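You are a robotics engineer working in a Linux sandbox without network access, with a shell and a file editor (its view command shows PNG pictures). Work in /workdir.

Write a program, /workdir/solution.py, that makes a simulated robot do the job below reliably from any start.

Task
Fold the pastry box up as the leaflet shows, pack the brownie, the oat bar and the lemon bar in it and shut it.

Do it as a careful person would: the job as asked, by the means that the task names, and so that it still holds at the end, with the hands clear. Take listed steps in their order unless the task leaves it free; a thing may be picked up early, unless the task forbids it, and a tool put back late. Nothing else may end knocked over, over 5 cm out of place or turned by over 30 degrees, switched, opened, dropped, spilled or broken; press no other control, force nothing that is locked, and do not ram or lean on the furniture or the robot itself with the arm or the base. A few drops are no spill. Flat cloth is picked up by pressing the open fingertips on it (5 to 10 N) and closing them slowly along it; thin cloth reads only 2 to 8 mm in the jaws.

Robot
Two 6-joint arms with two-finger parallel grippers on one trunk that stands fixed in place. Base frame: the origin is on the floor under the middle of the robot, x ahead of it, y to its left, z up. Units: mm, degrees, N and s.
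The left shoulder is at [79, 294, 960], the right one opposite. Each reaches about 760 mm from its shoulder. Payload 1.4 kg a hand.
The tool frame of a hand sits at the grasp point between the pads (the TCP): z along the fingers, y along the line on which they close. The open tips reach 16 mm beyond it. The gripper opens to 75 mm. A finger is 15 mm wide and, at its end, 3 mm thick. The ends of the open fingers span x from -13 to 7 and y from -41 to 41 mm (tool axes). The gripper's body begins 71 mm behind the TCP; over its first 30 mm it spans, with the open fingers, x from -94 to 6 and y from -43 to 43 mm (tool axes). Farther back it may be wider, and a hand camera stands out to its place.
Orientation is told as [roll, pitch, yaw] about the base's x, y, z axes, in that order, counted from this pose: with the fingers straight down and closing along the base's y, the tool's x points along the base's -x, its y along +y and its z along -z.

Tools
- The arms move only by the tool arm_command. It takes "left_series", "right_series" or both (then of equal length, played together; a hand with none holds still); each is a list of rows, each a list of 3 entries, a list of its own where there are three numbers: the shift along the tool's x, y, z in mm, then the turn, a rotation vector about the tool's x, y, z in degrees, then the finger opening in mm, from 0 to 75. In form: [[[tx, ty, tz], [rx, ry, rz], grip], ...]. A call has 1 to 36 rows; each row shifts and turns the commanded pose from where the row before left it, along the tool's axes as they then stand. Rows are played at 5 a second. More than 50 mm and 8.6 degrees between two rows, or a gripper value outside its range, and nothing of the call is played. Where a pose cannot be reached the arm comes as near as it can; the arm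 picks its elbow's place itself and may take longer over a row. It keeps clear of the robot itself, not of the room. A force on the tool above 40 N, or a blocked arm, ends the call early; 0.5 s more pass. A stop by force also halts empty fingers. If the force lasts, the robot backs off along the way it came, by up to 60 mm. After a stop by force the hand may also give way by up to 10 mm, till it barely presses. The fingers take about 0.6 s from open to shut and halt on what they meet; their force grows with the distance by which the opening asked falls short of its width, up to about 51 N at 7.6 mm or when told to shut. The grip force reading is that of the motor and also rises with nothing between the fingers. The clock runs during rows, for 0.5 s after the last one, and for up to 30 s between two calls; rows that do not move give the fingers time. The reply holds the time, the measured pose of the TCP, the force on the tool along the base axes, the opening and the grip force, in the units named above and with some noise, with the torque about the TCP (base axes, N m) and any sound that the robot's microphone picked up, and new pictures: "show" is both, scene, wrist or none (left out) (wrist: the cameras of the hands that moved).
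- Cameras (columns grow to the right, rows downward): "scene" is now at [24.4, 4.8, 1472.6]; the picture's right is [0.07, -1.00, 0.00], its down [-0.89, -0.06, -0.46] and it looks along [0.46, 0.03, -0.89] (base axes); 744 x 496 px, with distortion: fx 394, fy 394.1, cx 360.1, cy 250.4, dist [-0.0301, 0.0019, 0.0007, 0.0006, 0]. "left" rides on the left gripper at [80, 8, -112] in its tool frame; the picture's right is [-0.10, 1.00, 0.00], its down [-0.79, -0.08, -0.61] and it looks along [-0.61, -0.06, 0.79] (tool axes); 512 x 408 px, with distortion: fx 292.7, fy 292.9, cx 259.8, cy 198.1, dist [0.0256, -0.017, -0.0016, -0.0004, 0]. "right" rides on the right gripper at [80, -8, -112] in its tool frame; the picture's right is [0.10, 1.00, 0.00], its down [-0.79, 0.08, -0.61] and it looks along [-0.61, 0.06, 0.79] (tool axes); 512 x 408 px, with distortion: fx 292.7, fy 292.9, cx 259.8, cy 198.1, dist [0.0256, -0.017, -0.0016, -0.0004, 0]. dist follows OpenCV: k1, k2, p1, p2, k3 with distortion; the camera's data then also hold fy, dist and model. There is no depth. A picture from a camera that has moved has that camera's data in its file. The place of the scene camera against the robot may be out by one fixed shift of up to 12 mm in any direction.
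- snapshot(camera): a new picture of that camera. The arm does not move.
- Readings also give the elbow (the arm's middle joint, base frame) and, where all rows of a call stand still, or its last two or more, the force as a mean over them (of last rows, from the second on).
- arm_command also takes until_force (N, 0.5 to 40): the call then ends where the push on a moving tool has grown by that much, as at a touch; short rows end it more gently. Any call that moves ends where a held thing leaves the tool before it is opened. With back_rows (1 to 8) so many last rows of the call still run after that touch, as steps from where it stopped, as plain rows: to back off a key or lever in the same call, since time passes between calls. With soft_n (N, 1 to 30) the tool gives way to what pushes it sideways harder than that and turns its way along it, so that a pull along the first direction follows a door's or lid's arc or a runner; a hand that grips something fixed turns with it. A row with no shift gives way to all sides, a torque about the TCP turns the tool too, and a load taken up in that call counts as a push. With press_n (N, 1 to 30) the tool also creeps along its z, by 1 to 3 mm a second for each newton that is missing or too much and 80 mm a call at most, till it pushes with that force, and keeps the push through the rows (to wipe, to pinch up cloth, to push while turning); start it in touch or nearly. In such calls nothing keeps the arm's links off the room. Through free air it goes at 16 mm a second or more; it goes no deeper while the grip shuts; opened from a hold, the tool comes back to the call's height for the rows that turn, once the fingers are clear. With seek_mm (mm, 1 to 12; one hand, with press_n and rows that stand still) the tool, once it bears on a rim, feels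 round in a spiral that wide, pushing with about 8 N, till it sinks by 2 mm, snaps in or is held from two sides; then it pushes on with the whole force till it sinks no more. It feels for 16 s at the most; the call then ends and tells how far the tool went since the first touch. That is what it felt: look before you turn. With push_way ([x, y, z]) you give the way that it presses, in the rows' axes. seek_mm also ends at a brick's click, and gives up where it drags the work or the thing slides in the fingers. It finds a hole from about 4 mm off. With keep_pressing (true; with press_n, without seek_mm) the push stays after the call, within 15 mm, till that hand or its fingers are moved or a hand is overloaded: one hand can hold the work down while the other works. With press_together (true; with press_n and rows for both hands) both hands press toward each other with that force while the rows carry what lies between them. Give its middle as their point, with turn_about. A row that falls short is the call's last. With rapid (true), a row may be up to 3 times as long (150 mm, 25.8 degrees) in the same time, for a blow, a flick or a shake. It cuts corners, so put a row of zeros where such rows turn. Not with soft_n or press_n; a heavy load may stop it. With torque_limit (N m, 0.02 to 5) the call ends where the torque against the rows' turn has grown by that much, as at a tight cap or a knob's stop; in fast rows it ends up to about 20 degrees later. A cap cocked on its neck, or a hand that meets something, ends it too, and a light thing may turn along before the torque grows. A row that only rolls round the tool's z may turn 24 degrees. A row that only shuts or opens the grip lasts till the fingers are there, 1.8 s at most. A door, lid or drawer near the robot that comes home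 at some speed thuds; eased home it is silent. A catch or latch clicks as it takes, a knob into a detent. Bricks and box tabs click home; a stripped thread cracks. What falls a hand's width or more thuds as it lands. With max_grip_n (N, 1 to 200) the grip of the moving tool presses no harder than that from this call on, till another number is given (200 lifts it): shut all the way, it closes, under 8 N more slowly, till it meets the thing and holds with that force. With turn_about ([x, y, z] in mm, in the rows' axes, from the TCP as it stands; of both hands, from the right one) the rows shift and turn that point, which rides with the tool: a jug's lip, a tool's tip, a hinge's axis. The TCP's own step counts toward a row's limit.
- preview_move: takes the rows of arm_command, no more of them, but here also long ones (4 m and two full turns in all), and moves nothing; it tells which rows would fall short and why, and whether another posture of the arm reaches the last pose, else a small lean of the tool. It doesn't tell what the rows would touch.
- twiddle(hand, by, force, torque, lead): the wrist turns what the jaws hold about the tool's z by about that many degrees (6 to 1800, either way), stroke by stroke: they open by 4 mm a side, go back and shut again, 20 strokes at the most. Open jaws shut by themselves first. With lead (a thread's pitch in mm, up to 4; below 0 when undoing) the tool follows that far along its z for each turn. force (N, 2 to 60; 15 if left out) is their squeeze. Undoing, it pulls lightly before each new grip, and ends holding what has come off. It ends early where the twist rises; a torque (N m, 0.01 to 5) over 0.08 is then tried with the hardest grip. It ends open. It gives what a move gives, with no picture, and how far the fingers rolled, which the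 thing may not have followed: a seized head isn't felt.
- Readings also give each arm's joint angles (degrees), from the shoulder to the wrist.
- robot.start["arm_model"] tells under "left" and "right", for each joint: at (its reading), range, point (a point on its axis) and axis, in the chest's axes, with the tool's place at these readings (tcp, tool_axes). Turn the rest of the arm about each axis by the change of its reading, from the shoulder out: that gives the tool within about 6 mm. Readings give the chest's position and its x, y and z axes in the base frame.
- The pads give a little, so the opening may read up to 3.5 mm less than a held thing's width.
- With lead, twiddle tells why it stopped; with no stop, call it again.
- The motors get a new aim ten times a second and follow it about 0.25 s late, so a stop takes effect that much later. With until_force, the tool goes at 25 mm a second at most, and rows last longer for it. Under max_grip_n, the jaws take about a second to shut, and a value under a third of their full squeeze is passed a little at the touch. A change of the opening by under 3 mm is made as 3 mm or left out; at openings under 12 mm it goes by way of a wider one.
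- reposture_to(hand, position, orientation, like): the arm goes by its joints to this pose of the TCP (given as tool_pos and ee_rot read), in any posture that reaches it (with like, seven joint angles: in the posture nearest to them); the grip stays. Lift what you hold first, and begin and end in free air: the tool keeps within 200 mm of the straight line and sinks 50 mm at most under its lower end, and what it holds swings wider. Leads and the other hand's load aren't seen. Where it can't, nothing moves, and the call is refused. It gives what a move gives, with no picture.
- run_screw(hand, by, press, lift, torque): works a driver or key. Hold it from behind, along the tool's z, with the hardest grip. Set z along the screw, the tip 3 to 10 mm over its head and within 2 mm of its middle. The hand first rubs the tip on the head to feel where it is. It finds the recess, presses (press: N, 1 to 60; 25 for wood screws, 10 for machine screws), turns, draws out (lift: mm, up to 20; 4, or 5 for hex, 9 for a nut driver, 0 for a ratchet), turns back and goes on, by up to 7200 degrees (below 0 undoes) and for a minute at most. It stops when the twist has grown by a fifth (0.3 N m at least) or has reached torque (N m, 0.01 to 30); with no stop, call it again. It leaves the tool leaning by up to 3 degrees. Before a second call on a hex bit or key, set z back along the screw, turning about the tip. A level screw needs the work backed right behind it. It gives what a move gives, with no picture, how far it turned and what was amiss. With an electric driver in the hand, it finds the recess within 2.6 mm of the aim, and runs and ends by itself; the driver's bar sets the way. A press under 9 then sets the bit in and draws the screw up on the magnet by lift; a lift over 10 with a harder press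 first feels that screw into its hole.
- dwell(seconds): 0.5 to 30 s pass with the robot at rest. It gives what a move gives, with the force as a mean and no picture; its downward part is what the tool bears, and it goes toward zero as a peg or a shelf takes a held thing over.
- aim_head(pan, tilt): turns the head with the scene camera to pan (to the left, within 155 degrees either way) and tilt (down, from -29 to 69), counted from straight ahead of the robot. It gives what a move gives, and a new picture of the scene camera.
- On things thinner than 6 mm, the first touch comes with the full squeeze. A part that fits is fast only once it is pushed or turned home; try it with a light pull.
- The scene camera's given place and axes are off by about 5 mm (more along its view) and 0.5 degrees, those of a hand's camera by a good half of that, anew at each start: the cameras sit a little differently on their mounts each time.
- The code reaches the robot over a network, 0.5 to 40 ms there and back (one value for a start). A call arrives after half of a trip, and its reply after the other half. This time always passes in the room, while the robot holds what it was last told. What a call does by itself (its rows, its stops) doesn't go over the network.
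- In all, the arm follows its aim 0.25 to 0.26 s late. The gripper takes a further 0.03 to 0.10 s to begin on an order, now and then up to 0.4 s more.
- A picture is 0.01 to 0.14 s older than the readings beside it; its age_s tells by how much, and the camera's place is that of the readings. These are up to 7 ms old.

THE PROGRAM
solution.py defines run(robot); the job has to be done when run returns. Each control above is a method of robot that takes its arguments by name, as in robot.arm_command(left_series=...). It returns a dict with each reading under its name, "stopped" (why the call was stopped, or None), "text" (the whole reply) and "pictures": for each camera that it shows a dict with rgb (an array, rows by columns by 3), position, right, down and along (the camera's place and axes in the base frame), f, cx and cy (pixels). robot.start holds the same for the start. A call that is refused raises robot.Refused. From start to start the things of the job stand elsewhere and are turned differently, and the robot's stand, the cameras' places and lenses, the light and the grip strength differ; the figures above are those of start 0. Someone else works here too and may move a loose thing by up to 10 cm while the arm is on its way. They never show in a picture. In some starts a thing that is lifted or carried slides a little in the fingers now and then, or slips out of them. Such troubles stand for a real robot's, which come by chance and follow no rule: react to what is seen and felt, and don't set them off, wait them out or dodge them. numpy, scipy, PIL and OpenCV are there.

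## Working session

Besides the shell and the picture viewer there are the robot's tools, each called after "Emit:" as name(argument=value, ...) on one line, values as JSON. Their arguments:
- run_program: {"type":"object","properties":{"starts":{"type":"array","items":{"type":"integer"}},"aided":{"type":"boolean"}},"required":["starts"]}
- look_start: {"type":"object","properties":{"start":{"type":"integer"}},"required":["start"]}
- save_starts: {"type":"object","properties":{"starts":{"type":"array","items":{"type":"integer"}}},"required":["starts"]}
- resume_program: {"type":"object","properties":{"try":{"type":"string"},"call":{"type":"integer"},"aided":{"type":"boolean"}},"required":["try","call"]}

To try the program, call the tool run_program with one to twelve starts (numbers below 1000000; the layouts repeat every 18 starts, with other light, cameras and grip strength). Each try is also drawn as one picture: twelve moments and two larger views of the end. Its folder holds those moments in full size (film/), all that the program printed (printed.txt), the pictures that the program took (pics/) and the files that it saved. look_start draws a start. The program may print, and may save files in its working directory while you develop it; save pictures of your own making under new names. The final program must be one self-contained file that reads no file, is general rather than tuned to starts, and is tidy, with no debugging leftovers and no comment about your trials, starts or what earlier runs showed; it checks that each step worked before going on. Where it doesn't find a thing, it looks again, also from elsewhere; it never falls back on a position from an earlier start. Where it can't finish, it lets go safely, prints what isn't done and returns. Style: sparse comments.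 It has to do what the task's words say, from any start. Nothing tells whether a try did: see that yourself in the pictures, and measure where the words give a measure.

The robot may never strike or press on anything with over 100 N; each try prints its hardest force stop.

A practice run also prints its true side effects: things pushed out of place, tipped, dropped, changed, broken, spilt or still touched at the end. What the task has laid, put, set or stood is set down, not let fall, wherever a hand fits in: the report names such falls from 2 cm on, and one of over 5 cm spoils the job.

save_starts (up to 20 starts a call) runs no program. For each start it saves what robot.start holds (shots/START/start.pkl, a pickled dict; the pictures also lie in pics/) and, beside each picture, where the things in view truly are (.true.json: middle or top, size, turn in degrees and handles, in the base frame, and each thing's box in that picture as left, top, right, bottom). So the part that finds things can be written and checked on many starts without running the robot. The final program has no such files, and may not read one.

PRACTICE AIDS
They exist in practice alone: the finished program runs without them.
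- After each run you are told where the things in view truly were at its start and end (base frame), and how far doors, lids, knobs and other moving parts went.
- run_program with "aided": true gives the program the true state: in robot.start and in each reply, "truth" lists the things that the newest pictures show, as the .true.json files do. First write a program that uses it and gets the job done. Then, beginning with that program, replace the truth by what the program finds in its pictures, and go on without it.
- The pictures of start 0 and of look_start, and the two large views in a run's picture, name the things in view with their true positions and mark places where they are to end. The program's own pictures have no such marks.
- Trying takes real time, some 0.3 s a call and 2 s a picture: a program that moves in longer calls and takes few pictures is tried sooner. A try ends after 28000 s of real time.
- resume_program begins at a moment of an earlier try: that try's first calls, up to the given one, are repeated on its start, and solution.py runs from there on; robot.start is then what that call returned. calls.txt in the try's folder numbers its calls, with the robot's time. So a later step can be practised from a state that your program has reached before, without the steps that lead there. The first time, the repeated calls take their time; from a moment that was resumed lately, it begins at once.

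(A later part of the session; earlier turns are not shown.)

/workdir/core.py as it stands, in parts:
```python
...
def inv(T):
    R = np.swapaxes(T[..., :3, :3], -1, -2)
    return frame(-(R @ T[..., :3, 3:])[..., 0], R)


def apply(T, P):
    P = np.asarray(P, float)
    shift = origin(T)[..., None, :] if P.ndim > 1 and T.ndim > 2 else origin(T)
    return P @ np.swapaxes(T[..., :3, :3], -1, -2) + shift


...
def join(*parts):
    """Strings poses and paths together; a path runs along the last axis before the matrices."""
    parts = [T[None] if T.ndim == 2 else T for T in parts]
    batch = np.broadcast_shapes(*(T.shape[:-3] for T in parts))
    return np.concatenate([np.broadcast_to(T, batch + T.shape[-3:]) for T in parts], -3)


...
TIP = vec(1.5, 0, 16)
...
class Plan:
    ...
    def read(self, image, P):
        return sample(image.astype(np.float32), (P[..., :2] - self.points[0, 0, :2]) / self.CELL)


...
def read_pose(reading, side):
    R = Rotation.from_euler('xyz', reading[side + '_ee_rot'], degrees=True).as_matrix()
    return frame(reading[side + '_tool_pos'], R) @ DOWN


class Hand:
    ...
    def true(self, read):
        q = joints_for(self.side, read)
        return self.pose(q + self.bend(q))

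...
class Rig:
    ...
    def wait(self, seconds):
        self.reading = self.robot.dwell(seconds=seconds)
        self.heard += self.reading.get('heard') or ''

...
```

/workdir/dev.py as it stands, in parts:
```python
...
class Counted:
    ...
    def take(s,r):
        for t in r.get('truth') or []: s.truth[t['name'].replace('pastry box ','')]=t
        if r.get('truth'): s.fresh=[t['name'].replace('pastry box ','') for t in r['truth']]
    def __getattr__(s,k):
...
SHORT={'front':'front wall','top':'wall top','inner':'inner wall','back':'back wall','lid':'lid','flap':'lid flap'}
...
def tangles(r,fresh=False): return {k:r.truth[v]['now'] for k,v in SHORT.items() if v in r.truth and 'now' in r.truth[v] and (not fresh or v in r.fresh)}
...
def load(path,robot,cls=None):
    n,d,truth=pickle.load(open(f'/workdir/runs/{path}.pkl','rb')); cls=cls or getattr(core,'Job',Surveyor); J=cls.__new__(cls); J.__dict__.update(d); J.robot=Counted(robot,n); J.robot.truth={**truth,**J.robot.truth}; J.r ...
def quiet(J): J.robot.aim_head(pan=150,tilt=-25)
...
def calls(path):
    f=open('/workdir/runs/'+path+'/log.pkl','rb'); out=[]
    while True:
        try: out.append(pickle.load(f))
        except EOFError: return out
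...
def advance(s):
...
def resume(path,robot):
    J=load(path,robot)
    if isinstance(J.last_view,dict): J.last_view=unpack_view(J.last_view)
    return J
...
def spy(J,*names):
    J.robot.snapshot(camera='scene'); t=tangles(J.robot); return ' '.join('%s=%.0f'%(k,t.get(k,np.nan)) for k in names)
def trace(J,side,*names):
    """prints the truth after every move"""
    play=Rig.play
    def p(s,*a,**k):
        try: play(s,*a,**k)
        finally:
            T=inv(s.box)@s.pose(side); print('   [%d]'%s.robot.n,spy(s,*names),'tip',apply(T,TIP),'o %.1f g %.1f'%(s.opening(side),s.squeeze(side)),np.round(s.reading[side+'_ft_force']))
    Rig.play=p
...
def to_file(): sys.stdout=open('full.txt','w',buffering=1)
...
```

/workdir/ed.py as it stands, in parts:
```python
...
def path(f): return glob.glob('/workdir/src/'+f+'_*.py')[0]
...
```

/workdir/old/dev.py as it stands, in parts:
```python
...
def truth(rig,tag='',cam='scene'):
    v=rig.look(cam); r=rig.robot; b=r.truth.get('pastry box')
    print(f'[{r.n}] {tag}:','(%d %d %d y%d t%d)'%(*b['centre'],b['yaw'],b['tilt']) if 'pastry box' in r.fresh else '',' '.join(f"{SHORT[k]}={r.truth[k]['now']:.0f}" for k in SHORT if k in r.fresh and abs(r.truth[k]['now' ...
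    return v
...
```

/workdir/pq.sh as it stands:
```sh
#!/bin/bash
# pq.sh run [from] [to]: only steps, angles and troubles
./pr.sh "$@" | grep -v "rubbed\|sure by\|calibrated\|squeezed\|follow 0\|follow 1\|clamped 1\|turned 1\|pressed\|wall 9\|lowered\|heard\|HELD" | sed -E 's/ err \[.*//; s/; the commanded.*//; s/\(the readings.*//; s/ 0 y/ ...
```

```bash
cd /workdir && cat src/k_lid.py; ./pq.sh 094_start33 | tail -60; cat pr.sh
```

```text
# ---------------------------------------------------------------- the lid

PUSHERS = combinations((0, 40, -40), (1, -1), (0, 12, -12, 24, -24, 36, -36, 48, -48))


def pusher(option, shape, lean, r, off=0):
    """Shut fingers against the lid's outside, r from its hinge, coming from behind."""
    along, flip, skew = option
    return jaws(origin(unfold(shape)['lid'] @ move(along, r, -CARD / 2 - off)), -lean, 0, flip, skew)


class Raise(Step):
    """Tips the tray so that a finger gets under the lid, and stands the back wall and the lid up."""
    name, guesses = 'back wall', ({'back': 0, 'lid': 0}, {'back': 0, 'lid': 24})
    # Tilt, then the back wall and the lid as the finger would have them, and its lean.
    KEYS = np.array([(45, -22, -14, 66), (45, -8, -4, 66), (20, 22, 6, 66), (0, 52, 13, 63), (0, 90, 24, 55), (0, 28, 5, 60)])

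    def __init__(self, angles):
        self.after, self.r = {**angles, 'back': 37, 'lid': max(angles.get('lid', 0), 8)}, 152 if angles.get('flap', 0) > 25 else 200
        self.tipped = {**angles, 'tilt': 45, 'back': angles.get('back', 0) - 9, 'lid': angles.get('lid', 0) - 5}
        tilt, back, lid, lean = np.insert(self.KEYS, 2, self.KEYS[1:3].mean(0), 0)[[0, 0, 2, 3, 4, 5, 6]].T
        poses = back_off(pusher(PUSHERS.T[..., None], {'tilt': tilt, 'back': back, 'lid': lid}, lean, self.r), (30, 0, 0, 0, 0, 0, 12))
        shape = {**angles, 'tilt': tilt, 'back': np.r_[[self.tipped['back']] * 2, back[2:6], 37],
                 'lid': np.r_[[self.tipped['lid']] * 2, lid[2:6], 8]}
        self.helper = WallGrip(shape)
        self.sketch(PUSHERS, abs(PUSHERS[:, 0]) / 20 + abs(PUSHERS[:, 2]) / 6, poses, [0] * 7, shape, LID_PANELS)

    def do(self, job, side, *option):
        other = OTHER[side]
        grip = inv(job.box) @ job.hands[other].aim

        def pose(tilt, back, lid, lean):
            return job.box @ pusher(option, {'tilt': tilt, 'back': back, 'lid': lid}, lean, self.r)

        job.stand_aside(side, card=apply(job.box, self.swept))
        job.go(other, job.box @ tipped(np.linspace(0, 45, 18)) @ grip)
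        job.angles = self.tipped
        job.approach(side, pose(*self.KEYS[0]), 0, check=False)
        keys = through(self.KEYS[:5], (5, 12, 10, 14))
        job.play({side: pose(*keys), other: job.box @ tipped(keys[0]) @ grip})
        job.angles = self.after
        job.wait(8)
        job.go(side, pose(*through(self.KEYS[[4, 3, 5]], 8)))
        job.withdraw(side, 12)
        return {'back': 6, 'lid': 4}

    def review(self, angles):
        if angles['back'] < 20 and angles['lid'] > 14:
            angles.update(dict.fromkeys(EARS[2:], 79))
        return angles['back'] >= 20


class Wing(Step):
    """Takes a wing of the raised lid by its faces, from the lid's end, and turns it in."""

    def __init__(self, angles, name):
        self.name, self.before, self.start = name, dict(angles), angles.get(name, 0)
        self.after = {**angles, name: 88}
        self.helper = WallGrip({**angles, 'tilt': vec(0, 24, 12)})
        options = combinations((0, 12, 24), (0, 12, -12, 24), (160, 156))
        tilt, skew, top = options.T[..., None]
        turned = self.start + (top - self.start) * (0, 0, 0.5, 1)
        self.sketch(options, tilt / 6 + abs(skew) / 4 + (160 - top), back_off(self.pose(tilt, skew, turned), (55, 0, 0, 0)), (60, 60, 3, 3),
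                    {**angles, name: turned, 'tilt': tilt, 'flap': angles.get('flap', 0) - vec(0, 0, 0, 35)}, [name, 'lid', 'flap'])

    def pose(self, tilt, skew, angle):
        s = outward(self.name)
        return unfold({**self.before, 'tilt': tilt, self.name: angle})[self.name] @ by_faces(144 * s, 32, 90 + 90 * s, s, skew)

    def do(self, job, side, tilt, skew, top):
        other = OTHER[side]
        angles = np.linspace(self.start, top, int((top - self.start) / 5) + 2)
        path = job.box @ self.pose(tilt, skew, angles)
        tipping = job.box @ tipped(np.linspace(0, tilt, 10)) @ inv(job.box) @ job.hands[other].aim
        job.go(other, tipping)
        job.angles['tilt'] = tilt
        job.approach(side, path[0], 60, 55, check=False)
        bend(job, side, path, self.name)
        job.angles[self.name] = max(kept(top) - 5, self.start)
        job.go(side, path[angles > kept(top) - 6][::-1])
        job.set_grip(side, 30)
        job.withdraw(side, 55)
        job.go(other, tipping[::-1])
        del job.angles['tilt']
        return {self.name: 6, 'back': 4}


class Flap(Step):
    """Takes the flap by its faces and bends it over, letting the lid down as far as the arm needs."""
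    name, TOP = 'flap', 152

    def __init__(self, angles):
        self.before, self.start = dict(angles), angles.get('flap', 0)
        self.helper, self.after = WallGrip(self.before), {**angles, 'flap': 88, 'back': 4, 'lid': 3}
        options = combinations((0, 30, -30), (1, -1), (0, 12, -12, 24, -24), (0, 0.3, 0.6))
        along, flip, skew, share = options.T[..., None]
        turned = vec(self.start, self.start, max(self.start, 60), self.TOP, 88)
        shape = self.folds(turned, share)
        self.sketch(options, abs(along) / 20 + abs(skew) / 4 + 4 * share, back_off(self.pose(along, flip, skew, shape), (60, 0, 0, 0, 50)),
                    (60, 60, 3, 3, 30), shape, ['flap'])

    def folds(self, angle, share):
        left = 1 - (1 - share) * np.minimum((angle - self.start) / 60, 1)
        return {**self.before, 'flap': angle, 'back': left * self.before['back'], 'lid': left * self.before['lid']}

    def pose(self, along, flip, skew, shape):
        return unfold(shape)['flap'] @ by_faces(along, 15, -90, flip, skew)

    def do(self, job, side, along, flip, skew, share):
        angles = np.linspace(self.start, self.TOP, 40)
        path = job.box @ self.pose(along, flip, skew, self.folds(angles, share))
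        job.approach(side, path[0], 60, 60)
        bend(job, side, path, 'flap', -Z * np.maximum(angles[:, None] - 70, 0) / 30)
        job.go(side, path[angles > 85][::-1])
        job.angles = {**self.after, 'back': 5 + share * self.before['back']}
        job.set_grip(side, 30)
        job.withdraw(side, 50)
        return {'back': 8, 'flap': 6}


class Tucker:
    """A helper that holds the front wall down with a fingertip, and then pushes the flap in behind it."""
    opening, touch = 0, ('flap', 'front', 'top', 'inner')
    options = combinations((0, 30, -30), (1, -1), (0, 15, -15, 30, -30))
    cost = abs(options[:, 0]) / 15 + abs(options[:, 2]) / 6

    def __init__(self, shape):
        self.shape, self.option = shape, None

    @staticmethod
    def on_wall(option):
        along, flip, skew = option
        return FRONT @ jaws(vec(along, 92.5, 57), -32, 0, flip, skew)

    @staticmethod
    def on_flap(option, lid, flap):
        along, flip, skew = option
        P = origin(unfold({'back': 90, 'lid': lid, 'flap': flap})['flap'] @ move(-along, 28, -CARD))
        return FRONT @ jaws(apply(FRONT, P), -45, 0, flip, skew)

    def poses(self, side, boxes):
        option = self.options.T[..., None]
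        return boxes[:, None, None] @ join(back_off(self.on_wall(option), (25, 0, 0)), back_off(self.on_flap(option, vec(65, 78, 78), vec(89, 105, 105)), (0, 0, 50)))

    def take(self, job, side, option):
        self.option = self.options[option]
        T = job.box @ self.on_wall(self.option)
        job.approach(side, T, 0, 25)
        job.go(side, T, force=ramp(-6 * Z, 4, 1))


class Close(Step):
    """Pushes the lid over from behind while the helper tucks the flap in, and presses it down."""
    name, bearing, pushed = 'lid', vec(0, -30, 0), False
    guesses = [{'back': back, 'lid': lid} for back, lid in ((88, 90), (86, 68), (82, 32), (42, 45), (40, 20))]

    def __init__(self, angles):
        back, lid = angles['back'], angles['lid']
        self.after = {**angles, 'back': 90, 'lid': 90, 'flap': 90}
        # The back wall, the lid, and the finger's lean, distance from the hinge and distance off the lid.
        self.keys = np.array([(back, lid, 66, 150, 18), (max(back, 60), max(lid, 15), 66, 150, 0), (90, max(lid, 30), 55, 140, 0),
                              (90, 55, 48, 130, 0), (90, 65, 45, 130, 0), (90, 78, 45, 130, 0), (90, 90, 35, 130, 0)])
        keys = self.keys[[0, 0, 2, 4, 5, 6]].T
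        shape = {**angles, 'back': keys[0], 'lid': keys[1]}
        self.helper = Tucker(shape)
        self.sketch(PUSHERS, abs(PUSHERS[:, 0]) / 15 + abs(PUSHERS[:, 2]) / 6, back_off(self.pose(PUSHERS.T[..., None], *keys), (38, 0, 0, 0, 0, 0)),
                    [0] * 6, shape, LID_PANELS)

    def pose(self, option, back, lid, lean, r, off=0):
        return pusher(option, {'back': back, 'lid': lid}, lean, r, off)

    def do(self, job, side, *option):
        other, tucker = OTHER[side], self.helper

        def pose(*keys):
            return job.box @ self.pose(option, *keys)

        def tucking(lid, flap):
            return job.box @ tucker.on_flap(tucker.option, lid, flap)

        job.approach(side, pose(*self.keys[0]), 0, 38, check=False)
        job.go(side, pose(*through(self.keys[:4], 10)))
        self.pushed = True
        if not job.has_come_to({'back': 90, 'lid': 55}, {'lid': 3, 'flap': 3}):
            raise Failed('the lid is jammed')
        wall, flap = tucker.on_wall(tucker.option), job.angles['flap']
        job.go(other, join(job.box @ move(0, vec(0, 0, -15), vec(0, 3, 8)) @ wall, tucking(55, flap - 29), tucking(55, flap - 29)))
        lid, flap = through([(55, flap - 29), (64, flap - 19), (65, flap), (70, 105), (78, 105)], (6, 5, 7, 8))
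        job.play({side: pose(90, lid, np.interp(lid, (55, 64), (48, 45)), 130), other: tucking(lid, flap)})
        job.go(other, back_off(tucking(78, 105), (4, 8)))
        job.withdraw(other, 45)
        for keys in np.array_split(through(self.keys[5:], 14), 3, axis=1):
            job.go(side, pose(*keys))
            lag = (origin(job.pose(side)) - origin(job.hands[side].aim))[2]
            job.note('closing', keys[1, -1], lag)
            if lag > 6:
                break
        else:
            job.go(side, pose(*self.keys[-1]), force=ramp(-10 * Z, 4))
            job.wait(3)
            job.angles = self.after
        job.go(side, up(np.arange(0, 60, 4)) @ job.hands[side].true(read_pose(job.reading, side)))
        job.withdraw(side, 20)
        return {'lid': 6, 'back': 4} if shut(job.angles) else {'lid': 12, 'back': 6, 'flap': 6}

    def review(self, angles):
        if self.pushed and angles['lid'] < 40:
            angles.update(dict.fromkeys(WINGS, 69))
        return shut(angles)


def remaining(angles, shift=0):
    """The leaflet's steps that are still to be done; shift changes the order among like ones."""
    steps = []

    def due(name, least):
        return angles.get(name, 0) < least

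    def add(kind, *name):
        nonlocal angles
        if kind in (Wing, Flap, Close) and angles.get('back', 0) < 22:
            add(Raise)
        if kind is not Seat and angles.get('grips', 0) >= (1 if kind is Close else 3):
            add(Seat)
        steps.append(kind(angles, *name))
        angles = steps[-1].after

    def rolled(names):
        return names[shift % len(names):] + names[:shift % len(names)]

    if not locked(angles):
        for name in rolled(SIDES):
            if due(name, 29):
                add(Pinch, name)
            if due(name, 72):
                add(Fold, name)
        if due('inner', 31) and due('front', 20):
            add(Pinch, 'inner')
        for name in rolled(EARS):
            if due(name, 80):
                add(Ear, name)
        if due('front', 20):
            add(Lift)
        add(Lock)
    for name in rolled(EARS[2:]):
        if due(name, 80):
            add(Ear, name)
    for name in rolled(WINGS):
        if due(name, 70):
            add(Wing, name)
    if due('flap', 70):
        add(Flap)
    if not shut(angles):
        add(Close)
    return steps
[515] Seat front wall right [ 0. 90. 0.] 25.0
[519] seated 2.3 12.4
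[524] Raise back wall left [ 0. -1. 0.] 15.3
[543] obs 359/602 back 37>38 (38) lid 8>8 (8)
 off: {'top': '90/81'}
[543] Wing near wing left [ 24. 0. 160.] 14.3
[566] obs 539/665 back 38>38 (37) lid 8>6 (8) near wing 89>89 (91)
 off: {'top': '90/78', 'inner': '90/101'}
[566] Wing far wing left [ 0. 12. 156.] 17.9
[570] wall 8.5
[586] obs 812/988 back 38>38 (36) lid 6>3 (8) far wing 86>84 (88)
 off: {'top': '90/76', 'inner': '90/103'}
[586] Seat front wall right [ 0. 90. 0.] 25.0
[590] seated 2.5 12.5
[595] obs 553/704 back 38>37 (36) lid 3>5 (8)
[595] place 3 3 17.0 53 (420.7 -65.3 y-10.6)
[595] drag right 31 31 (420.7 -65.3 y-10.6)
[605] obs 413/423 back 37>36 (35) lid 5>6 (8)
[605] Flap flap left [-30. -1. -24. 0.] 17.0
[611] sure 1.8 0.0 322 323
[628] obs 644/682 back 5>-1 (0) flap 88>86 (86)
 off: {'top': '90/79', 'inner': '90/100'}
[628] Raise back wall left [ 0. -1. -12.] 17.7
[632] wall 8.5
[644] obs 480/657 back 37>41 (39) lid 8>7 (9)
 off: {'top': '90/77', 'inner': '90/102'}
[644] Seat front wall right [ 0. 90. 0.] 25.0
[649] seated 3.4 19.0
[654] obs 664/716 back 41>39 (39) lid 7>8 (9)
[654] carry oat bar right (470.1 -494.0 y30.0) (448.0 -108.4 3 y-10.5) [-6.8 0. 4.5] 12.0
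[656] close oat bar (483.3 -482.4 y26.8) [13.3 11.6 0. ] 0.4 1.0 true [ 497. -477.] 30.0
[656] carry oat bar right (483.3 -482.4 y26.8) (448.0 -108.4 3 y-10.5) [-6.8 0. 4.5] 12.0
[658] close oat bar (491.1 -477.0 y28.5) [7.7 5.5 0. ] 0.6 1.0 true [ 497. -477.] 30.0
[660] gripped 44.9 6.3
[666] obs 424/471 back 39>38 (39) lid 8>9 (9)
[666] carry brownie right (600.2 -351.8 y-34.4) (380.8 -20.2 3 y-10.5) [-2.6 0. 4.5] 24.0
[668] close brownie (598.6 -354.3 y-36.4) [-1.6 -2.5 0. ] 0.9 1.0 true [ 605. -350.] 143.0
[672] gripped 47.8 6.5
[680] obs 472/520 back 38>37 (39) lid 9>10 (9)
[680] gone brownie (374.3 -18.3 3 y-12.5) 0.3 0.8
[680] carry lemon bar right (569.8 -505.6 y-15.8) (469.7 -33.3 3 y-10.6) [-2.6 0. 4.5] 24.0
[682] close lemon bar (567.8 -504.4 y-16.1) [-2. 1.2 0. ] 0.9 1.0 true [ 574. -503.] -17.0
[684] gripped 40.0 3.0
[690] obs 420/484 back 37>36 (39) lid 10>11 (9)
[690] Close lid left [ 0. -1. -12.] 24.4
[699] hold on 0.3 0.2 {lid=54.9 flap=85.7} 321 329
[704] closing 81.4 2.0
[705] closing 85.7 2.6
[706] closing 90.0 2.4
[713] obs 458/552 back 90>84 (83) lid 90>68 (nan)
[713] TROUBLE the lid did not stay
[714] obs 408/425 back 84>81 (83) lid 68>64 (nan)
[714] Close lid left [ 0. -1. 0.] 24.1
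[722] hold on 1.2 0.2 {lid=56.3 flap=90.0} 254 365
[727] closing 81.4 2.9
[728] closing 85.7 2.6
[729] closing 90.0 2.8
[736] obs 621/633 back 90>86 (87) lid 90>88 (nan)
ALL DONE
final {'front': 90, 'top': 86, 'inner': 94, 'back': 87, 'flap': 91, 'near side': 90, 'near front ear': 90, 'near back ear': 8
#!/bin/bash
# pr.sh run [from] [to]: compact log
awk -v a=${2:-0} -v b=${3:-99999} '{ if (match($0,/\[[0-9]+\]/)) n=substr($0,RSTART+1,RLENGTH-2)+0; if (n>=a && n<=b) print }' runs/$1*/full.txt | grep -v "cake \|clamped 2\.\|turned 2\.\|left the tool\|wall 8\.[6-8]" | sed -E 's/observe \([^)]*\)/obs/; s/ +/ /g' | cut -c1-170
```

```bash
cd /workdir && cat ov.py; ls runs/094_start33/pics | tail -12; ./pr.sh 094_start33 440 520 | cut -c1-150
```

```text
# ov.py run n... : overlay of the fitted box (green: matched points, red: the model's outline) on the views
from dev import *
ims=[]
for n in sys.argv[2:]:
    o=pickle.load(open('runs/%s/obs_%04d.pkl'%(sys.argv[1],int(n)),'rb')); ang={**o['angles'],**o['found']}
    for d in o['views']:
        v=unpack_view(d); P=apply(o['box'],surface(ang)); uv=v.pixels(P)
        if v.read is None: lo=np.maximum(uv.min(0)-15,0).astype(int); hi=np.minimum(uv.max(0)+15,v.rgb.shape[1::-1]).astype(int)
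        else: lo=np.zeros(2,int); hi=np.array(v.rgb.shape[1::-1])
        k=min(740/(hi-lo)[0],560/(hi-lo)[1]); im=cv2.resize(v.rgb[lo[1]:hi[1],lo[0]:hi[0],::-1],None,fx=k,fy=k,interpolation=cv2.INTER_CUBIC)
        px=lambda p:tuple(np.round((p-lo+0.5)*k-0.5).astype(int).tolist())
        for p in v.pixels(apply(o['box'],EDGES.placed(ang)[0]))[::2]: cv2.circle(im,px(p),1,(0,0,255),-1)
        for part in Match(v,inv(o['box'])@v.T,ang,4*v.slop).parts:
            for p in part[3]: cv2.circle(im,px(p),1,(0,255,0),-1)
        ims.append(np.pad(im,((0,560-im.shape[0]),(0,740-im.shape[1]),(0,0))))
if len(ims)%2: ims.append(0*ims[0])
cv2.imwrite('v/a.png',np.vstack([np.hstack(ims[i:i+2]) for i in range(0,len(ims),2)]))
753_scene.json
753_scene.png
755_scene.json
755_scene.png
761_scene.json
761_scene.png
773_left.json
773_left.png
775_scene.json
775_scene.png
776_scene.json
776_scene.png
[451] obs 322/532 near back ear 86>86 (85) near side 88>88 (88) err [-4.6 0.4 -0.4]
[451] Lift front wall right [0. 1. 0.] 25.0
[456] follow 0.2 0.0 85 87
 [461] stopped row 20 (right hand): the force on the tool passed its limit at 43 N (the readings are from after the stop); 
[462] TROUBLE stopped in row 20 (right hand): the force on the tool passed its limit at 43 N (the readings are from after the stop); the commanded pos
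[470] obs 237/381 front 0>-2 (-0) top 0>-2 (1) inner 36>40 (43) far front ear 89>83 (89) near front ear 89>89 (89) err [-4.4 0.6 0.3]
[470] Lift front wall right [0. 1. 0.] 25.0
[474] follow 0.9 0.0 60 60
[479] squeezed 4.4
[491] obs 295/448 front 41>46 (47) err [-5.3 0.6 0.2]
[491] Lock inner wall right [45. 1. 22.] 25.0
[495] follow 0.1 0.0 73 76
[502] pressed (12, 26) 26.0 
[505] pressed (20, 6) 10.1 
[506] pressed (28, 19) 18.6 
[507] pressed (20, 6) 9.4 
 [508] heard click, click
[508] pressed (29, 14) 14.5 click, click
[509] pressed (0, 24) 24.6 click, click
[515] obs 349/508 err [-4.3 0.6 0.5]
 off: {'top': '90/80', 'inner': '90/99'}
[515] Seat front wall right [ 0. 90. 0.] 25.0
[519] seated 2.3 12.4
```

```bash
cd /workdir && python3 ov.py 094_start33 713 736
```

```text
(no output)
```

View /workdir/v/a.png

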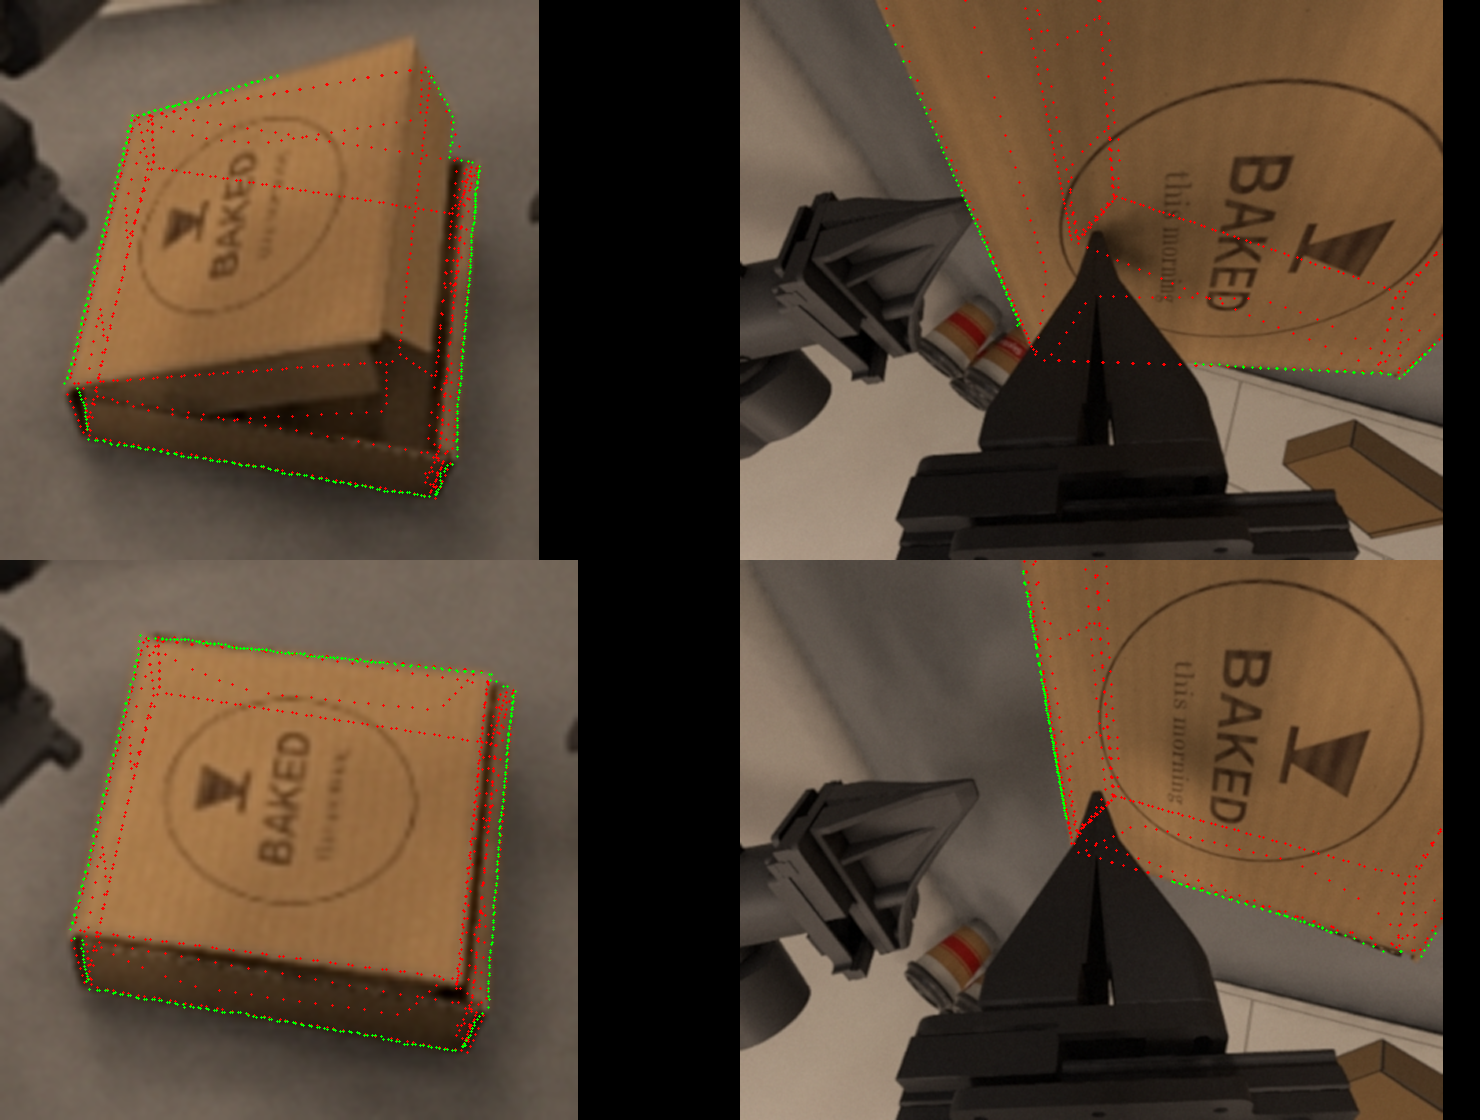

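```bash
cd /workdir && python3 - <<'E'
s=open('dev.py').read()
s=s.replace("for t in r.get('truth') or []: s.truth[t['name'].replace('pastry box ','')]=t","for t in r.get('truth') or []:\n            if t['name']!='lid': s.truth[t['name'].replace('pastry box ','')]=t")
s=s.replace("for t in r['truth']]","for t in r['truth'] if t['name']!='lid']")
s=s.replace("t=tangles(J.robot); return ' '.join('%s=%.0f'","t=tangles(J.robot,True); return ' '.join('%s=%.1f'")
open('dev.py','w').write(s)
E
cat > solution.py <<'E'
import sys; sys.path.insert(0,'/workdir')
from dev import *
def run(robot):
    to_file()
    J=resume('094_start33/ck0690',robot)
    names='back','lid','flap','near wing','far wing','near side','far side','top','inner','near back ear','far back ear'
    trace(J,'left',*names)
    try: J.advance()
    except Failed as e: print('failed',e)
    for i in range(3):
        J.wait(5); print(spy(J,*names))
    quiet(J)
E
grep -n "^69[0-9]\|^70[0-9]\|^71[0-3]" runs/094_start33/calls.txt | cut -c1-100 | head -30
```

```text
690:690 1573.9 s snapshot
691:691 1577.3 s arm_command
692:692 1580.0 s arm_command
693:693 1580.1 s snapshot
694:694 1582.0 s arm_command
695:695 1583.6 s arm_command
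696:696 1585.2 s arm_command
697:697 1587.1 s arm_command
698:698 1593.8 s arm_command
699:699 1593.9 s snapshot
700:700 1595.8 s arm_command
701:701 1601.7 s arm_command
702:702 1602.7 s arm_command
703:703 1604.2 s arm_command
704:704 1605.8 s arm_command
705:705 1607.3 s arm_command
706:706 1608.9 s arm_command
707:707 1610.3 s arm_command
708:708 1613.8 s dwell
709:709 1617.4 s arm_command
710:710 1618.5 s arm_command
711:711 1618.5 s snapshot
712:712 1621.3 s arm_command
713:713 1621.4 s snapshot
```

Emit:
resume_program(try="094_start33", call=690, aided=true)

```text
start 33: the program ran to its end; ended at 1647 s after 48 calls; force stops 1, the hardest at 43 N; side effects: none; picture: runs/098_start33/film.png
truly, at the start (base frame, mm): pastry box middle [378.0, -87.0, 741.0], turned 9.0 degrees; brownie middle [605.0, -350.0, 752.0], turned 143.0 degrees; pastry box inside top [378.0, -85.0, 743.0], turned 9.0 degrees; oat bar middle [506.0, -350.0, 751.0], turned 73.0 degrees; lemon bar middle [573.0, -503.0, 750.0], turned -17.0 degrees; pastry box left back ear middle [242.0, 17.0, 741.0], turned to 0.0 degrees (shut 90.0, open 0.0); pastry box left side middle [261.0, -105.0, 741.0], turned to -0.0 degrees (shut 90.0, open 0.0); pastry box back wall middle [360.0, 36.0, 741.0], turned to -0.0 degrees (shut 90.0, open 0.0); pastry box left front ear middle [279.0, -226.0, 741.0], turned to -0.0 degrees (shut 90.0, open 0.0); pastry box inner wall middle [406.0, -270.0, 741.0], turned to -0.0 degrees (shut 90.0, open 0.0); pastry box wall top middle [402.0, -240.0, 741.0], turned to -0.0 degrees (shut 90.0, open 0.0); pastry box front wall middle [397.0, -210.0, 741.0], turned to -0.0 degrees (shut 90.0, open 0.0); pastry box left lid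 wing middle [234.0, 141.0, 741.0], turned to 0.0 degrees (shut 90.0, open 0.0); pastry box lid middle [342.0, 154.0, 741.0], turned to 0.0 degrees (shut 90.0, open 0.0); pastry box right back ear middle [478.0, 52.0, 741.0], turned to 0.0 degrees (shut 90.0, open 0.0); pastry box right side middle [496.0, -69.0, 741.0], turned to 0.0 degrees (shut 90.0, open 0.0)
truly, at the end (base frame, mm): pastry box middle [426.0, -65.0, 741.0], turned -10.0 degrees; brownie middle [380.0, -19.0, 755.0], turned 170.0 degrees; pastry box inside top [426.0, -64.0, 743.0], turned -10.0 degrees; oat bar middle [450.0, -107.0, 754.0], turned -10.0 degrees; lemon bar middle [471.0, -30.0, 753.0], turned -10.0 degrees; pastry box wall top middle [409.0, -157.0, 797.0], turned to 85.6 degrees (shut 90.0, open 0.0); pastry box lid flap middle [416.0, -123.0, 885.0], turned to 90.7 degrees (shut 90.0, open 0.0); pastry box front wall middle [409.0, -161.0, 769.0], turned to 89.5 degrees (shut 90.0, open 0.0); pastry box inner wall middle [410.0, -153.0, 770.0], turned to 93.6 degrees (shut 90.0, open 0.0); pastry box right lid wing middle [515.0, -68.0, 834.0], turned to 88.1 degrees (shut 90.0, open 0.0); pastry box lid middle [431.0, -37.0, 850.0], turned to 61.1 degrees (shut 90.0, open 0.0); pastry box right side middle [516.0, -82.0, 769.0], turned to 89.5 degrees (shut 90.0, open 0.0); pastry box left back ear middle [381.0, 38.0, 769.0], turned to 89.1 degrees (shut 90.0, open 0.0); pastry box right back ear middle [504.0, 16.0, 769.0], turned to 89.1 degrees (shut 90.0, open 0.0); pastry box back wall middle [444.0, 33.0, 769.0], turned to 83.0 degrees (shut 90.0, open 0.0); box leaflet middle [770.0, -58.0, 873.0], turned -79.0 degrees
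truly, parts that move: pastry box left back ear turns from 90 (shut) to 0 (open) degrees: 0 at the start, -29.1 to 145.9 on the way, 89.1 at the end; pastry box left side turns from 90 (shut) to 0 (open) degrees: -0 at the start, -0 to 148.4 on the way, 89.5 at the end; pastry box back wall turns from 90 (shut) to 0 (open) degrees: -0 at the start, -2.9 to 90.4 on the way, 83 at the end; pastry box left front ear turns from 90 (shut) to 0 (open) degrees: -0 at the start, -28.7 to 151.7 on the way, 89.6 at the end; pastry box inner wall turns from 90 (shut) to 0 (open) degrees: -0 at the start, -0 to 135.1 on the way, 93.6 at the end; pastry box wall top turns from 90 (shut) to 0 (open) degrees: -0 at the start, -2.7 to 86.9 on the way, 85.6 at the end; pastry box front wall turns from 90 (shut) to 0 (open) degrees: -0 at the start, -0.2 to 90.6 on the way, 89.5 at the end; pastry box left lid wing turns from 90 (shut) to 0 (open) degrees: 0 at the start, 0 to 153.6 on the way, 91.2 at the end
```

```bash
cd /workdir && cat runs/098_start33/full.txt | sed -E 's/near /n/g; s/far /f/g; s/back ear/be/g; s/ +/ /g' | cut -c1-230
```

```text
[690] Close lid left [ 0. -1. -12.] 24.4
 [691] back=38.9 lid=8.7 flap=85.7 nwing=91.2 fwing=87.7 nside=89.0 fside=89.0 top=85.7 inner=93.5 nbe=86.5 fbe=87.0 tip [ -3.3 285. 114.9] o 0.0 g 40.0 [ 0. -0. 0.]
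 [693] back=nan lid=8.7 flap=85.7 nwing=91.2 fwing=87.7 nside=89.0 fside=89.0 top=85.7 inner=93.5 nbe=nan fbe=nan tip [ -3.3 285. 115. ] o 0.0 g 40.5 [ 1. -0. 0.]
 [696] back=nan lid=8.7 flap=85.7 nwing=91.2 fwing=87.7 nside=89.0 fside=89.0 top=85.7 inner=93.5 nbe=nan fbe=nan tip [ -3.3 285. 115. ] o 0.0 g 40.0 [ 0. -0. -1.]
 [698] back=nan lid=8.7 flap=85.7 nwing=91.2 fwing=87.7 nside=89.0 fside=89.0 top=85.7 inner=93.5 nbe=nan fbe=nan tip [ -3.3 285. 115. ] o 0.0 g 40.5 [-0. 1. -0.]
 [700] back=nan lid=8.7 flap=85.7 nwing=91.2 fwing=87.7 nside=89.1 fside=89.1 top=85.7 inner=93.5 nbe=nan fbe=nan tip [ -8. 292.6 146.1] o 0.0 g 40.1 [-2. -1. 0.]
 [702] back=nan lid=8.7 flap=85.7 nwing=91.2 fwing=87.7 nside=89.1 fside=89.1 top=85.7 inner=93.5 nbe=nan fbe=nan tip [ -0.1 258.4 129.5] o 0.0 g 40.6 [-2. -0. 0.]
 [704] back=nan lid=54.1 flap=85.7 nwing=91.2 fwing=87.7 nside=89.1 fside=89.1 top=85.7 inner=93.5 nbe=nan fbe=nan tip [ 0.4 -9.7 135.7] o 0.0 g 40.1 [-2. 1. 1.]
[706] hold on 0.4 0.2 {lid=55.1 flap=85.7} 320 326
 [707] back=90.4 lid=54.1 flap=85.7 nwing=91.2 fwing=87.7 nside=89.1 fside=89.1 top=85.6 inner=93.6 nbe=nan fbe=nan tip [ 0.4 -9.7 135.7] o 0.0 g 39.9 [-1. 1. 1.]
 [709] back=nan lid=77.9 flap=106.5 nwing=91.2 fwing=87.7 nside=89.1 fside=89.1 top=85.6 inner=93.6 nbe=nan fbe=nan tip [ 0.1 -30. 87.8] o 0.0 g 40.0 [0. 0. 2.]
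 [711] back=nan lid=77.9 flap=96.3 nwing=91.2 fwing=87.7 nside=89.1 fside=89.1 top=85.6 inner=93.6 nbe=nan fbe=nan tip [ 0.1 -30. 87.8] o 0.0 g 40.4 [0. 0. 2.]
 [713] back=nan lid=77.9 flap=96.3 nwing=91.2 fwing=87.7 nside=89.1 fside=89.1 top=85.6 inner=93.6 nbe=nan fbe=nan tip [ 0.1 -30. 87.8] o 0.0 g 40.3 [-0. 2. 2.]
 [715] back=nan lid=81.2 flap=95.9 nwing=91.2 fwing=87.8 nside=89.1 fside=89.1 top=85.6 inner=93.6 nbe=nan fbe=nan tip [ 0. -32.6 79.8] o 0.0 g 40.3 [-2. 1. 1.]
[716] closing 81.4 2.1
 [717] back=nan lid=85.4 flap=93.9 nwing=91.2 fwing=87.9 nside=89.1 fside=89.1 top=85.6 inner=93.6 nbe=nan fbe=nan tip [ -0.1 -33.9 70.4] o 0.0 g 40.2 [-2. 2. 2.]
[718] closing 85.7 2.3
 [719] back=nan lid=89.7 flap=90.6 nwing=91.2 fwing=88.0 nside=89.2 fside=89.2 top=85.6 inner=93.6 nbe=nan fbe=nan tip [ -0.1 -34.4 60.4] o 0.0 g 40.5 [-4. 3. 2.]
[720] closing 90.0 2.0
 [721] back=nan lid=91.6 flap=90.6 nwing=91.2 fwing=88.1 nside=89.4 fside=89.4 top=85.6 inner=93.6 nbe=nan fbe=nan tip [ -1.4 -31.9 53.5] o 0.0 g 40.3 [ 2. 0. 11.]
 [724] back=nan lid=74.1 flap=90.7 nwing=91.2 fwing=88.1 nside=89.5 fside=89.5 top=85.6 inner=93.6 nbe=nan fbe=nan tip [ -3. -31.6 109.5] o 0.0 g 40.1 [ 0. -0. -2.]
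 [726] back=nan lid=68.0 flap=90.7 nwing=91.2 fwing=88.1 nside=89.5 fside=89.5 top=85.6 inner=93.6 nbe=nan fbe=nan tip [ -6.5 -19.9 124.2] o 0.0 g 40.0 [-2. 1. -1.]
 [729] back=nan lid=61.1 flap=90.7 nwing=91.2 fwing=88.1 nside=89.5 fside=89.5 top=85.6 inner=93.6 nbe=nan fbe=nan tip [-180.3 154.1 189.9] o 0.0 g 40.5 [ 1. -0. -0.]
[731] observe (421.4 -65.4 0 y-10.6) 455/552 back 90>83 (90) lid 90>68 (61) err [-4.6 -0.4 -0.6]
failed the lid did not stay
back=nan lid=61.1 flap=90.7 nwing=91.2 fwing=88.1 nside=89.5 fside=89.5 top=85.6 inner=93.6 nbe=nan fbe=nan
back=nan lid=61.1 flap=90.7 nwing=91.2 fwing=88.1 nside=89.5 fside=89.5 top=85.6 inner=93.6 nbe=nan fbe=nan
back=nan lid=61.1 flap=90.7 nwing=91.2 fwing=88.1 nside=89.5 fside=89.5 top=85.6 inner=93.6 nbe=nan fbe=nan
```

```bash
cd /workdir && for s in 33 36 43; do tail -9 runs/094_start$s/full.txt | cut -c1-330; done; cat > t9.py <<'E'
from dev import *
for run,a,b in (('094_start33',704,712),('094_start33',727,735)):
  J=resume('094_start33/ck0690',type('R',(),dict(start={},Refused=Exception))())
  for n,k,arg,r,cmd in calls(run):
    if a<=n<=b and k!='snapshot':
        T=inv(J.box)@J.hands['left'].true(read_pose(r,'left'))
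        print(n,k,r['time'],apply(T,TIP),r['left_ft_force'],r.get('heard'))
E
python3 t9.py
```

```text
[714] observe (421.7 -66.2 0 y-10.2) 408/425 back 84>81 (83) lid 68>64 (nan) err [-4.3 -1.2 -0.2]
[714] Close lid left [ 0. -1.  0.] 24.1
[722] hold on 1.2 0.2 {lid=56.3 flap=90.0} 254 365
[727] closing 81.4 2.9
[728] closing 85.7 2.6
[729] closing 90.0 2.8
[736] observe (421.4 -66.4 0 y-10.6) 621/633 back 90>86 (87) lid 90>88 (nan) err [-4.6 -1.4 -0.6]
ALL DONE
final {'front': 90, 'top': 86, 'inner': 94, 'back': 87, 'flap': 91, 'near side': 90, 'near front ear': 90, 'near back ear': 86, 'near wing': 90, 'far side': 90, 'far front ear': 90, 'far back ear': 90, 'far wing': 88}
[906] observe (393.1 -2.8 0 y-7.1) 451/512 back 35>35 (39) lid 12>13 (9) err [ 9.1 -0.8 -1.1]
[906] Close lid left [  0.  -1. -48.] 24.5
[914] hold on 0.3 0.2 {lid=55.7 flap=86.1} 231 264
[919] closing 81.4 2.9
[920] closing 85.7 3.4
[921] closing 90.0 3.4
[928] observe (392.9 -2.8 0 y-6.7) 586/627 back 90>87 (88) lid 90>90 (90) err [ 7.9 -1.8 -0.7]
ALL DONE
final {'front': 90, 'top': 88, 'inner': 91, 'back': 88, 'lid': 90, 'flap': 90, 'near side': 90, 'near front ear': 90, 'near back ear': 90, 'near wing': 92, 'far side': 90, 'far front ear': 90, 'far back ear': 90, 'far wing': 88}
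[651] observe (500.9 -126.5 0 y-15.1) 438/478 back 34>33 (39) lid 13>14 (9) err [ 4.9  5.5 -0.1]
[651] Close lid left [  0.  -1. -24.] 24.6
[660] hold on 0.5 0.3 {lid=54.6 flap=85.9} 259 275
[665] closing 81.4 3.5
[666] closing 85.7 3.1
[667] closing 90.0 3.6
[674] observe (500.1 -126.5 0 y-14.8) 584/603 back 90>87 (87) lid 90>87 (nan) err [4.1 5.5 0.2]
ALL DONE
final {'front': 90, 'top': 88, 'inner': 92, 'back': 87, 'flap': 91, 'near side': 90, 'near front ear': 90, 'near back ear': 89, 'near wing': 93, 'far side': 90, 'far front ear': 90, 'far back ear': 87, 'far wing': 88}
704 arm_command 1605.8 [  0.2 -32.6  79.6] [-0.5, 1.5, 1.2] None
705 arm_command 1607.3 [  0.2 -33.8  70.6] [-1.9, 1.0, 1.1] None
706 arm_command 1608.9 [ -0.  -34.5  60.7] [-2.3, 1.8, 1.1] None
707 arm_command 1610.3 [ -0.9 -31.7  53.6] [2.2, 0.2, 9.5] None
708 dwell 1613.8 [ -1.  -31.8  53.5] [0.9, -1.4, 8.9] None
709 arm_command 1617.4 [ -1.8 -31.9 109.3] [-0.9, -0.4, -1.7] None
710 arm_command 1618.5 [ -6.  -19.9 124.2] [-0.4, 1.0, -1.5] None
712 arm_command 1621.3 [-180.5  154.3  190.4] [-0.5, 0.4, -0.9] None
727 arm_command 1656.1 [ -0.5 -31.8  80.5] [-3.0, 1.9, 0.0] None
728 arm_command 1657.7 [ -0.2 -32.9  70.6] [-3.1, 1.7, 0.9] None
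729 arm_command 1659.2 [ -0.4 -33.8  61.1] [-4.2, 2.2, 0.0] None
730 arm_command 1660.5 [  0.7 -30.   53.5] [2.6, -1.5, 7.0] None
731 dwell 1664.1 [  0.4 -30.3  53.3] [-0.9, -0.4, 7.7] None
732 arm_command 1667.6 [ -1.3 -30.1 110.4] [2.9, -2.2, -0.8] None
733 arm_command 1668.8 [ -1.  -18.2 125.4] [1.6, -0.4, 0.0] None
735 arm_command 1672.0 [-180.4  155.1  191.8] [0.4, 0.5, -0.5] None
```

```bash
cd /workdir && cat > t9.py <<'E'
from dev import *
import glob
for run in ('094_start33','094_start36','094_start43','084_start15'):
    fs=sorted(glob.glob('runs/%s/ck*.pkl'%run))
    for f in fs[-2:]:
        n,d,t=pickle.load(open(f,'rb'))
        print(f,{k:t[v]['now'] for k,v in SHORT.items() if v in t and 'now' in t[v]})
print(t['lid flap'],t['pastry box'])
E
python3 t9.py; ls runs/094_start33/film
```

```text
runs/094_start33/ck0714.pkl {'front': 89.5, 'top': 85.6, 'inner': 93.6, 'back': 83.0, 'flap': 90.7, 'near side': 89.5, 'near front ear': 89.6, 'near back ear': 86.5, 'near wing': 91.2, 'far side': 89.5, 'far front ear': 89.6, 'far back ear': 90.0, 'far wing': 87.7}
runs/094_start33/ck0736.pkl {'front': 89.5, 'top': 85.6, 'inner': 93.7, 'back': 87.4, 'flap': 90.6, 'near side': 89.6, 'near front ear': 89.6, 'near back ear': 86.5, 'near wing': 90.5, 'far side': 89.6, 'far front ear': 89.6, 'far back ear': 90.0, 'far wing': 88.1}
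runs/094_start36/ck0906.pkl {'front': 89.5, 'top': 88.5, 'inner': 90.7, 'back': 38.8, 'lid': 8.6, 'flap': 85.1, 'near side': 89.2, 'near front ear': 89.6, 'near back ear': 90.0, 'near wing': 92.0, 'far side': 89.2, 'far front ear': 89.6, 'far back ear': 90.0, 'far wing': 88.2}
runs/094_start36/ck0928.pkl {'front': 89.5, 'top': 88.4, 'inner': 90.9, 'back': 87.5, 'lid': 89.7, 'flap': 89.6, 'near side': 89.5, 'near front ear': 89.6, 'near back ear': 90.0, 'near wing': 92.0, 'far side': 89.5, 'far front ear': 89.6, 'far back ear': 90.0, 'far wing': 88.2}
runs/094_start43/ck0651.pkl {'front': 89.5, 'top': 87.8, 'inner': 91.5, 'back': 38.6, 'lid': 8.9, 'flap': 86.1, 'near side': 89.1, 'near front ear': 89.6, 'near back ear': 86.7, 'near wing': 93.1, 'far side': 89.1, 'far front ear': 89.6, 'far back ear': 87.1, 'far wing': 87.6}
runs/094_start43/ck0674.pkl {'front': 89.5, 'top': 87.7, 'inner': 91.6, 'back': 87.4, 'flap': 90.8, 'near side': 89.5, 'near front ear': 89.6, 'near back ear': 89.4, 'near wing': 93.1, 'far side': 89.5, 'far front ear': 89.6, 'far back ear': 87.1, 'far wing': 87.6}
runs/084_start15/ck0603.pkl {'front': 89.5, 'top': 88.2, 'inner': 91.1, 'back': 38.2, 'lid': 8.8, 'flap': 85.6, 'near side': 89.2, 'near front ear': 89.6, 'near back ear': 86.6, 'near wing': 82.8, 'far side': 89.2, 'far front ear': 89.6, 'far back ear': 85.1, 'far wing': 82.6}
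runs/084_start15/ck0624.pkl {'front': 89.5, 'top': 88.2, 'inner': 91.1, 'back': 87.4, 'flap': 90.2, 'near side': 89.5, 'near front ear': 89.6, 'near back ear': 89.4, 'near wing': 88.0, 'far side': 89.5, 'far front ear': 89.6, 'far back ear': 89.4, 'far wing': 88.0}
{'name': 'pastry box lid flap', 'centre': [410.0, -148.0, 786.0], 'handles': [[410.0, -149.0, 770.0]], 'moves': 'turns', 'axis': [0.99, -0.17, 0.0], 'pivot': [410.0, -146.0, 809.0], 'now': 90.2, 'shut_open': [90.0, 0.0]} {'name': 'pastry box', 'centre': [424.0, -64.0, 741.0], 'size': [183.0, 193.0, 3.0], 'yaw': -10.0, 'tilt': 0, 'foot_top_z': [740.0, 743.0]}
00_0s.png
01_385s.png
02_738s.png
03_854s.png
04_1046s.png
05_1205s.png
06_1336s.png
07_1427s.png
08_1574s.png
09_1621s.png
10_1644s.png
11_1679s.png
```

```bash
cd /workdir && cat > solution.py <<'E'
import sys; sys.path.insert(0,'/workdir')
from dev import *
F,W=10,12
def run(robot):
    to_file()
    J=resume('094_start33/ck0690',robot)
    names='back','lid','flap','near wing','far wing','near side','far side','top','inner','near back ear','far back ear'
    r0=core.ramp; core.ramp=lambda f,*a: r0(-F*Z if f[2]==-10 else f,*a)
    w0=Rig.wait
    def w(s,t): w0(s,W if t==3 else t); print('waited',spy(s,*names),s.reading['left_ft_force']); trace(s,'left',*names)
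    Rig.wait=w
    try: J.advance()
    except Failed as e: print('failed',e)
    for i in range(3):
        w0(J,20); print(spy(J,*names))
    quiet(J)
E
cat > sh.sh <<'E'
#!/bin/bash
cat $(ls -d runs/*/ | tail -1)full.txt | sed -E 's/near /n/g; s/far /f/g; s/back ear/be/g; s/ +/ /g' | cut -c1-${1:-200}
E
chmod +x sh.sh
```

```text
(no output)
```

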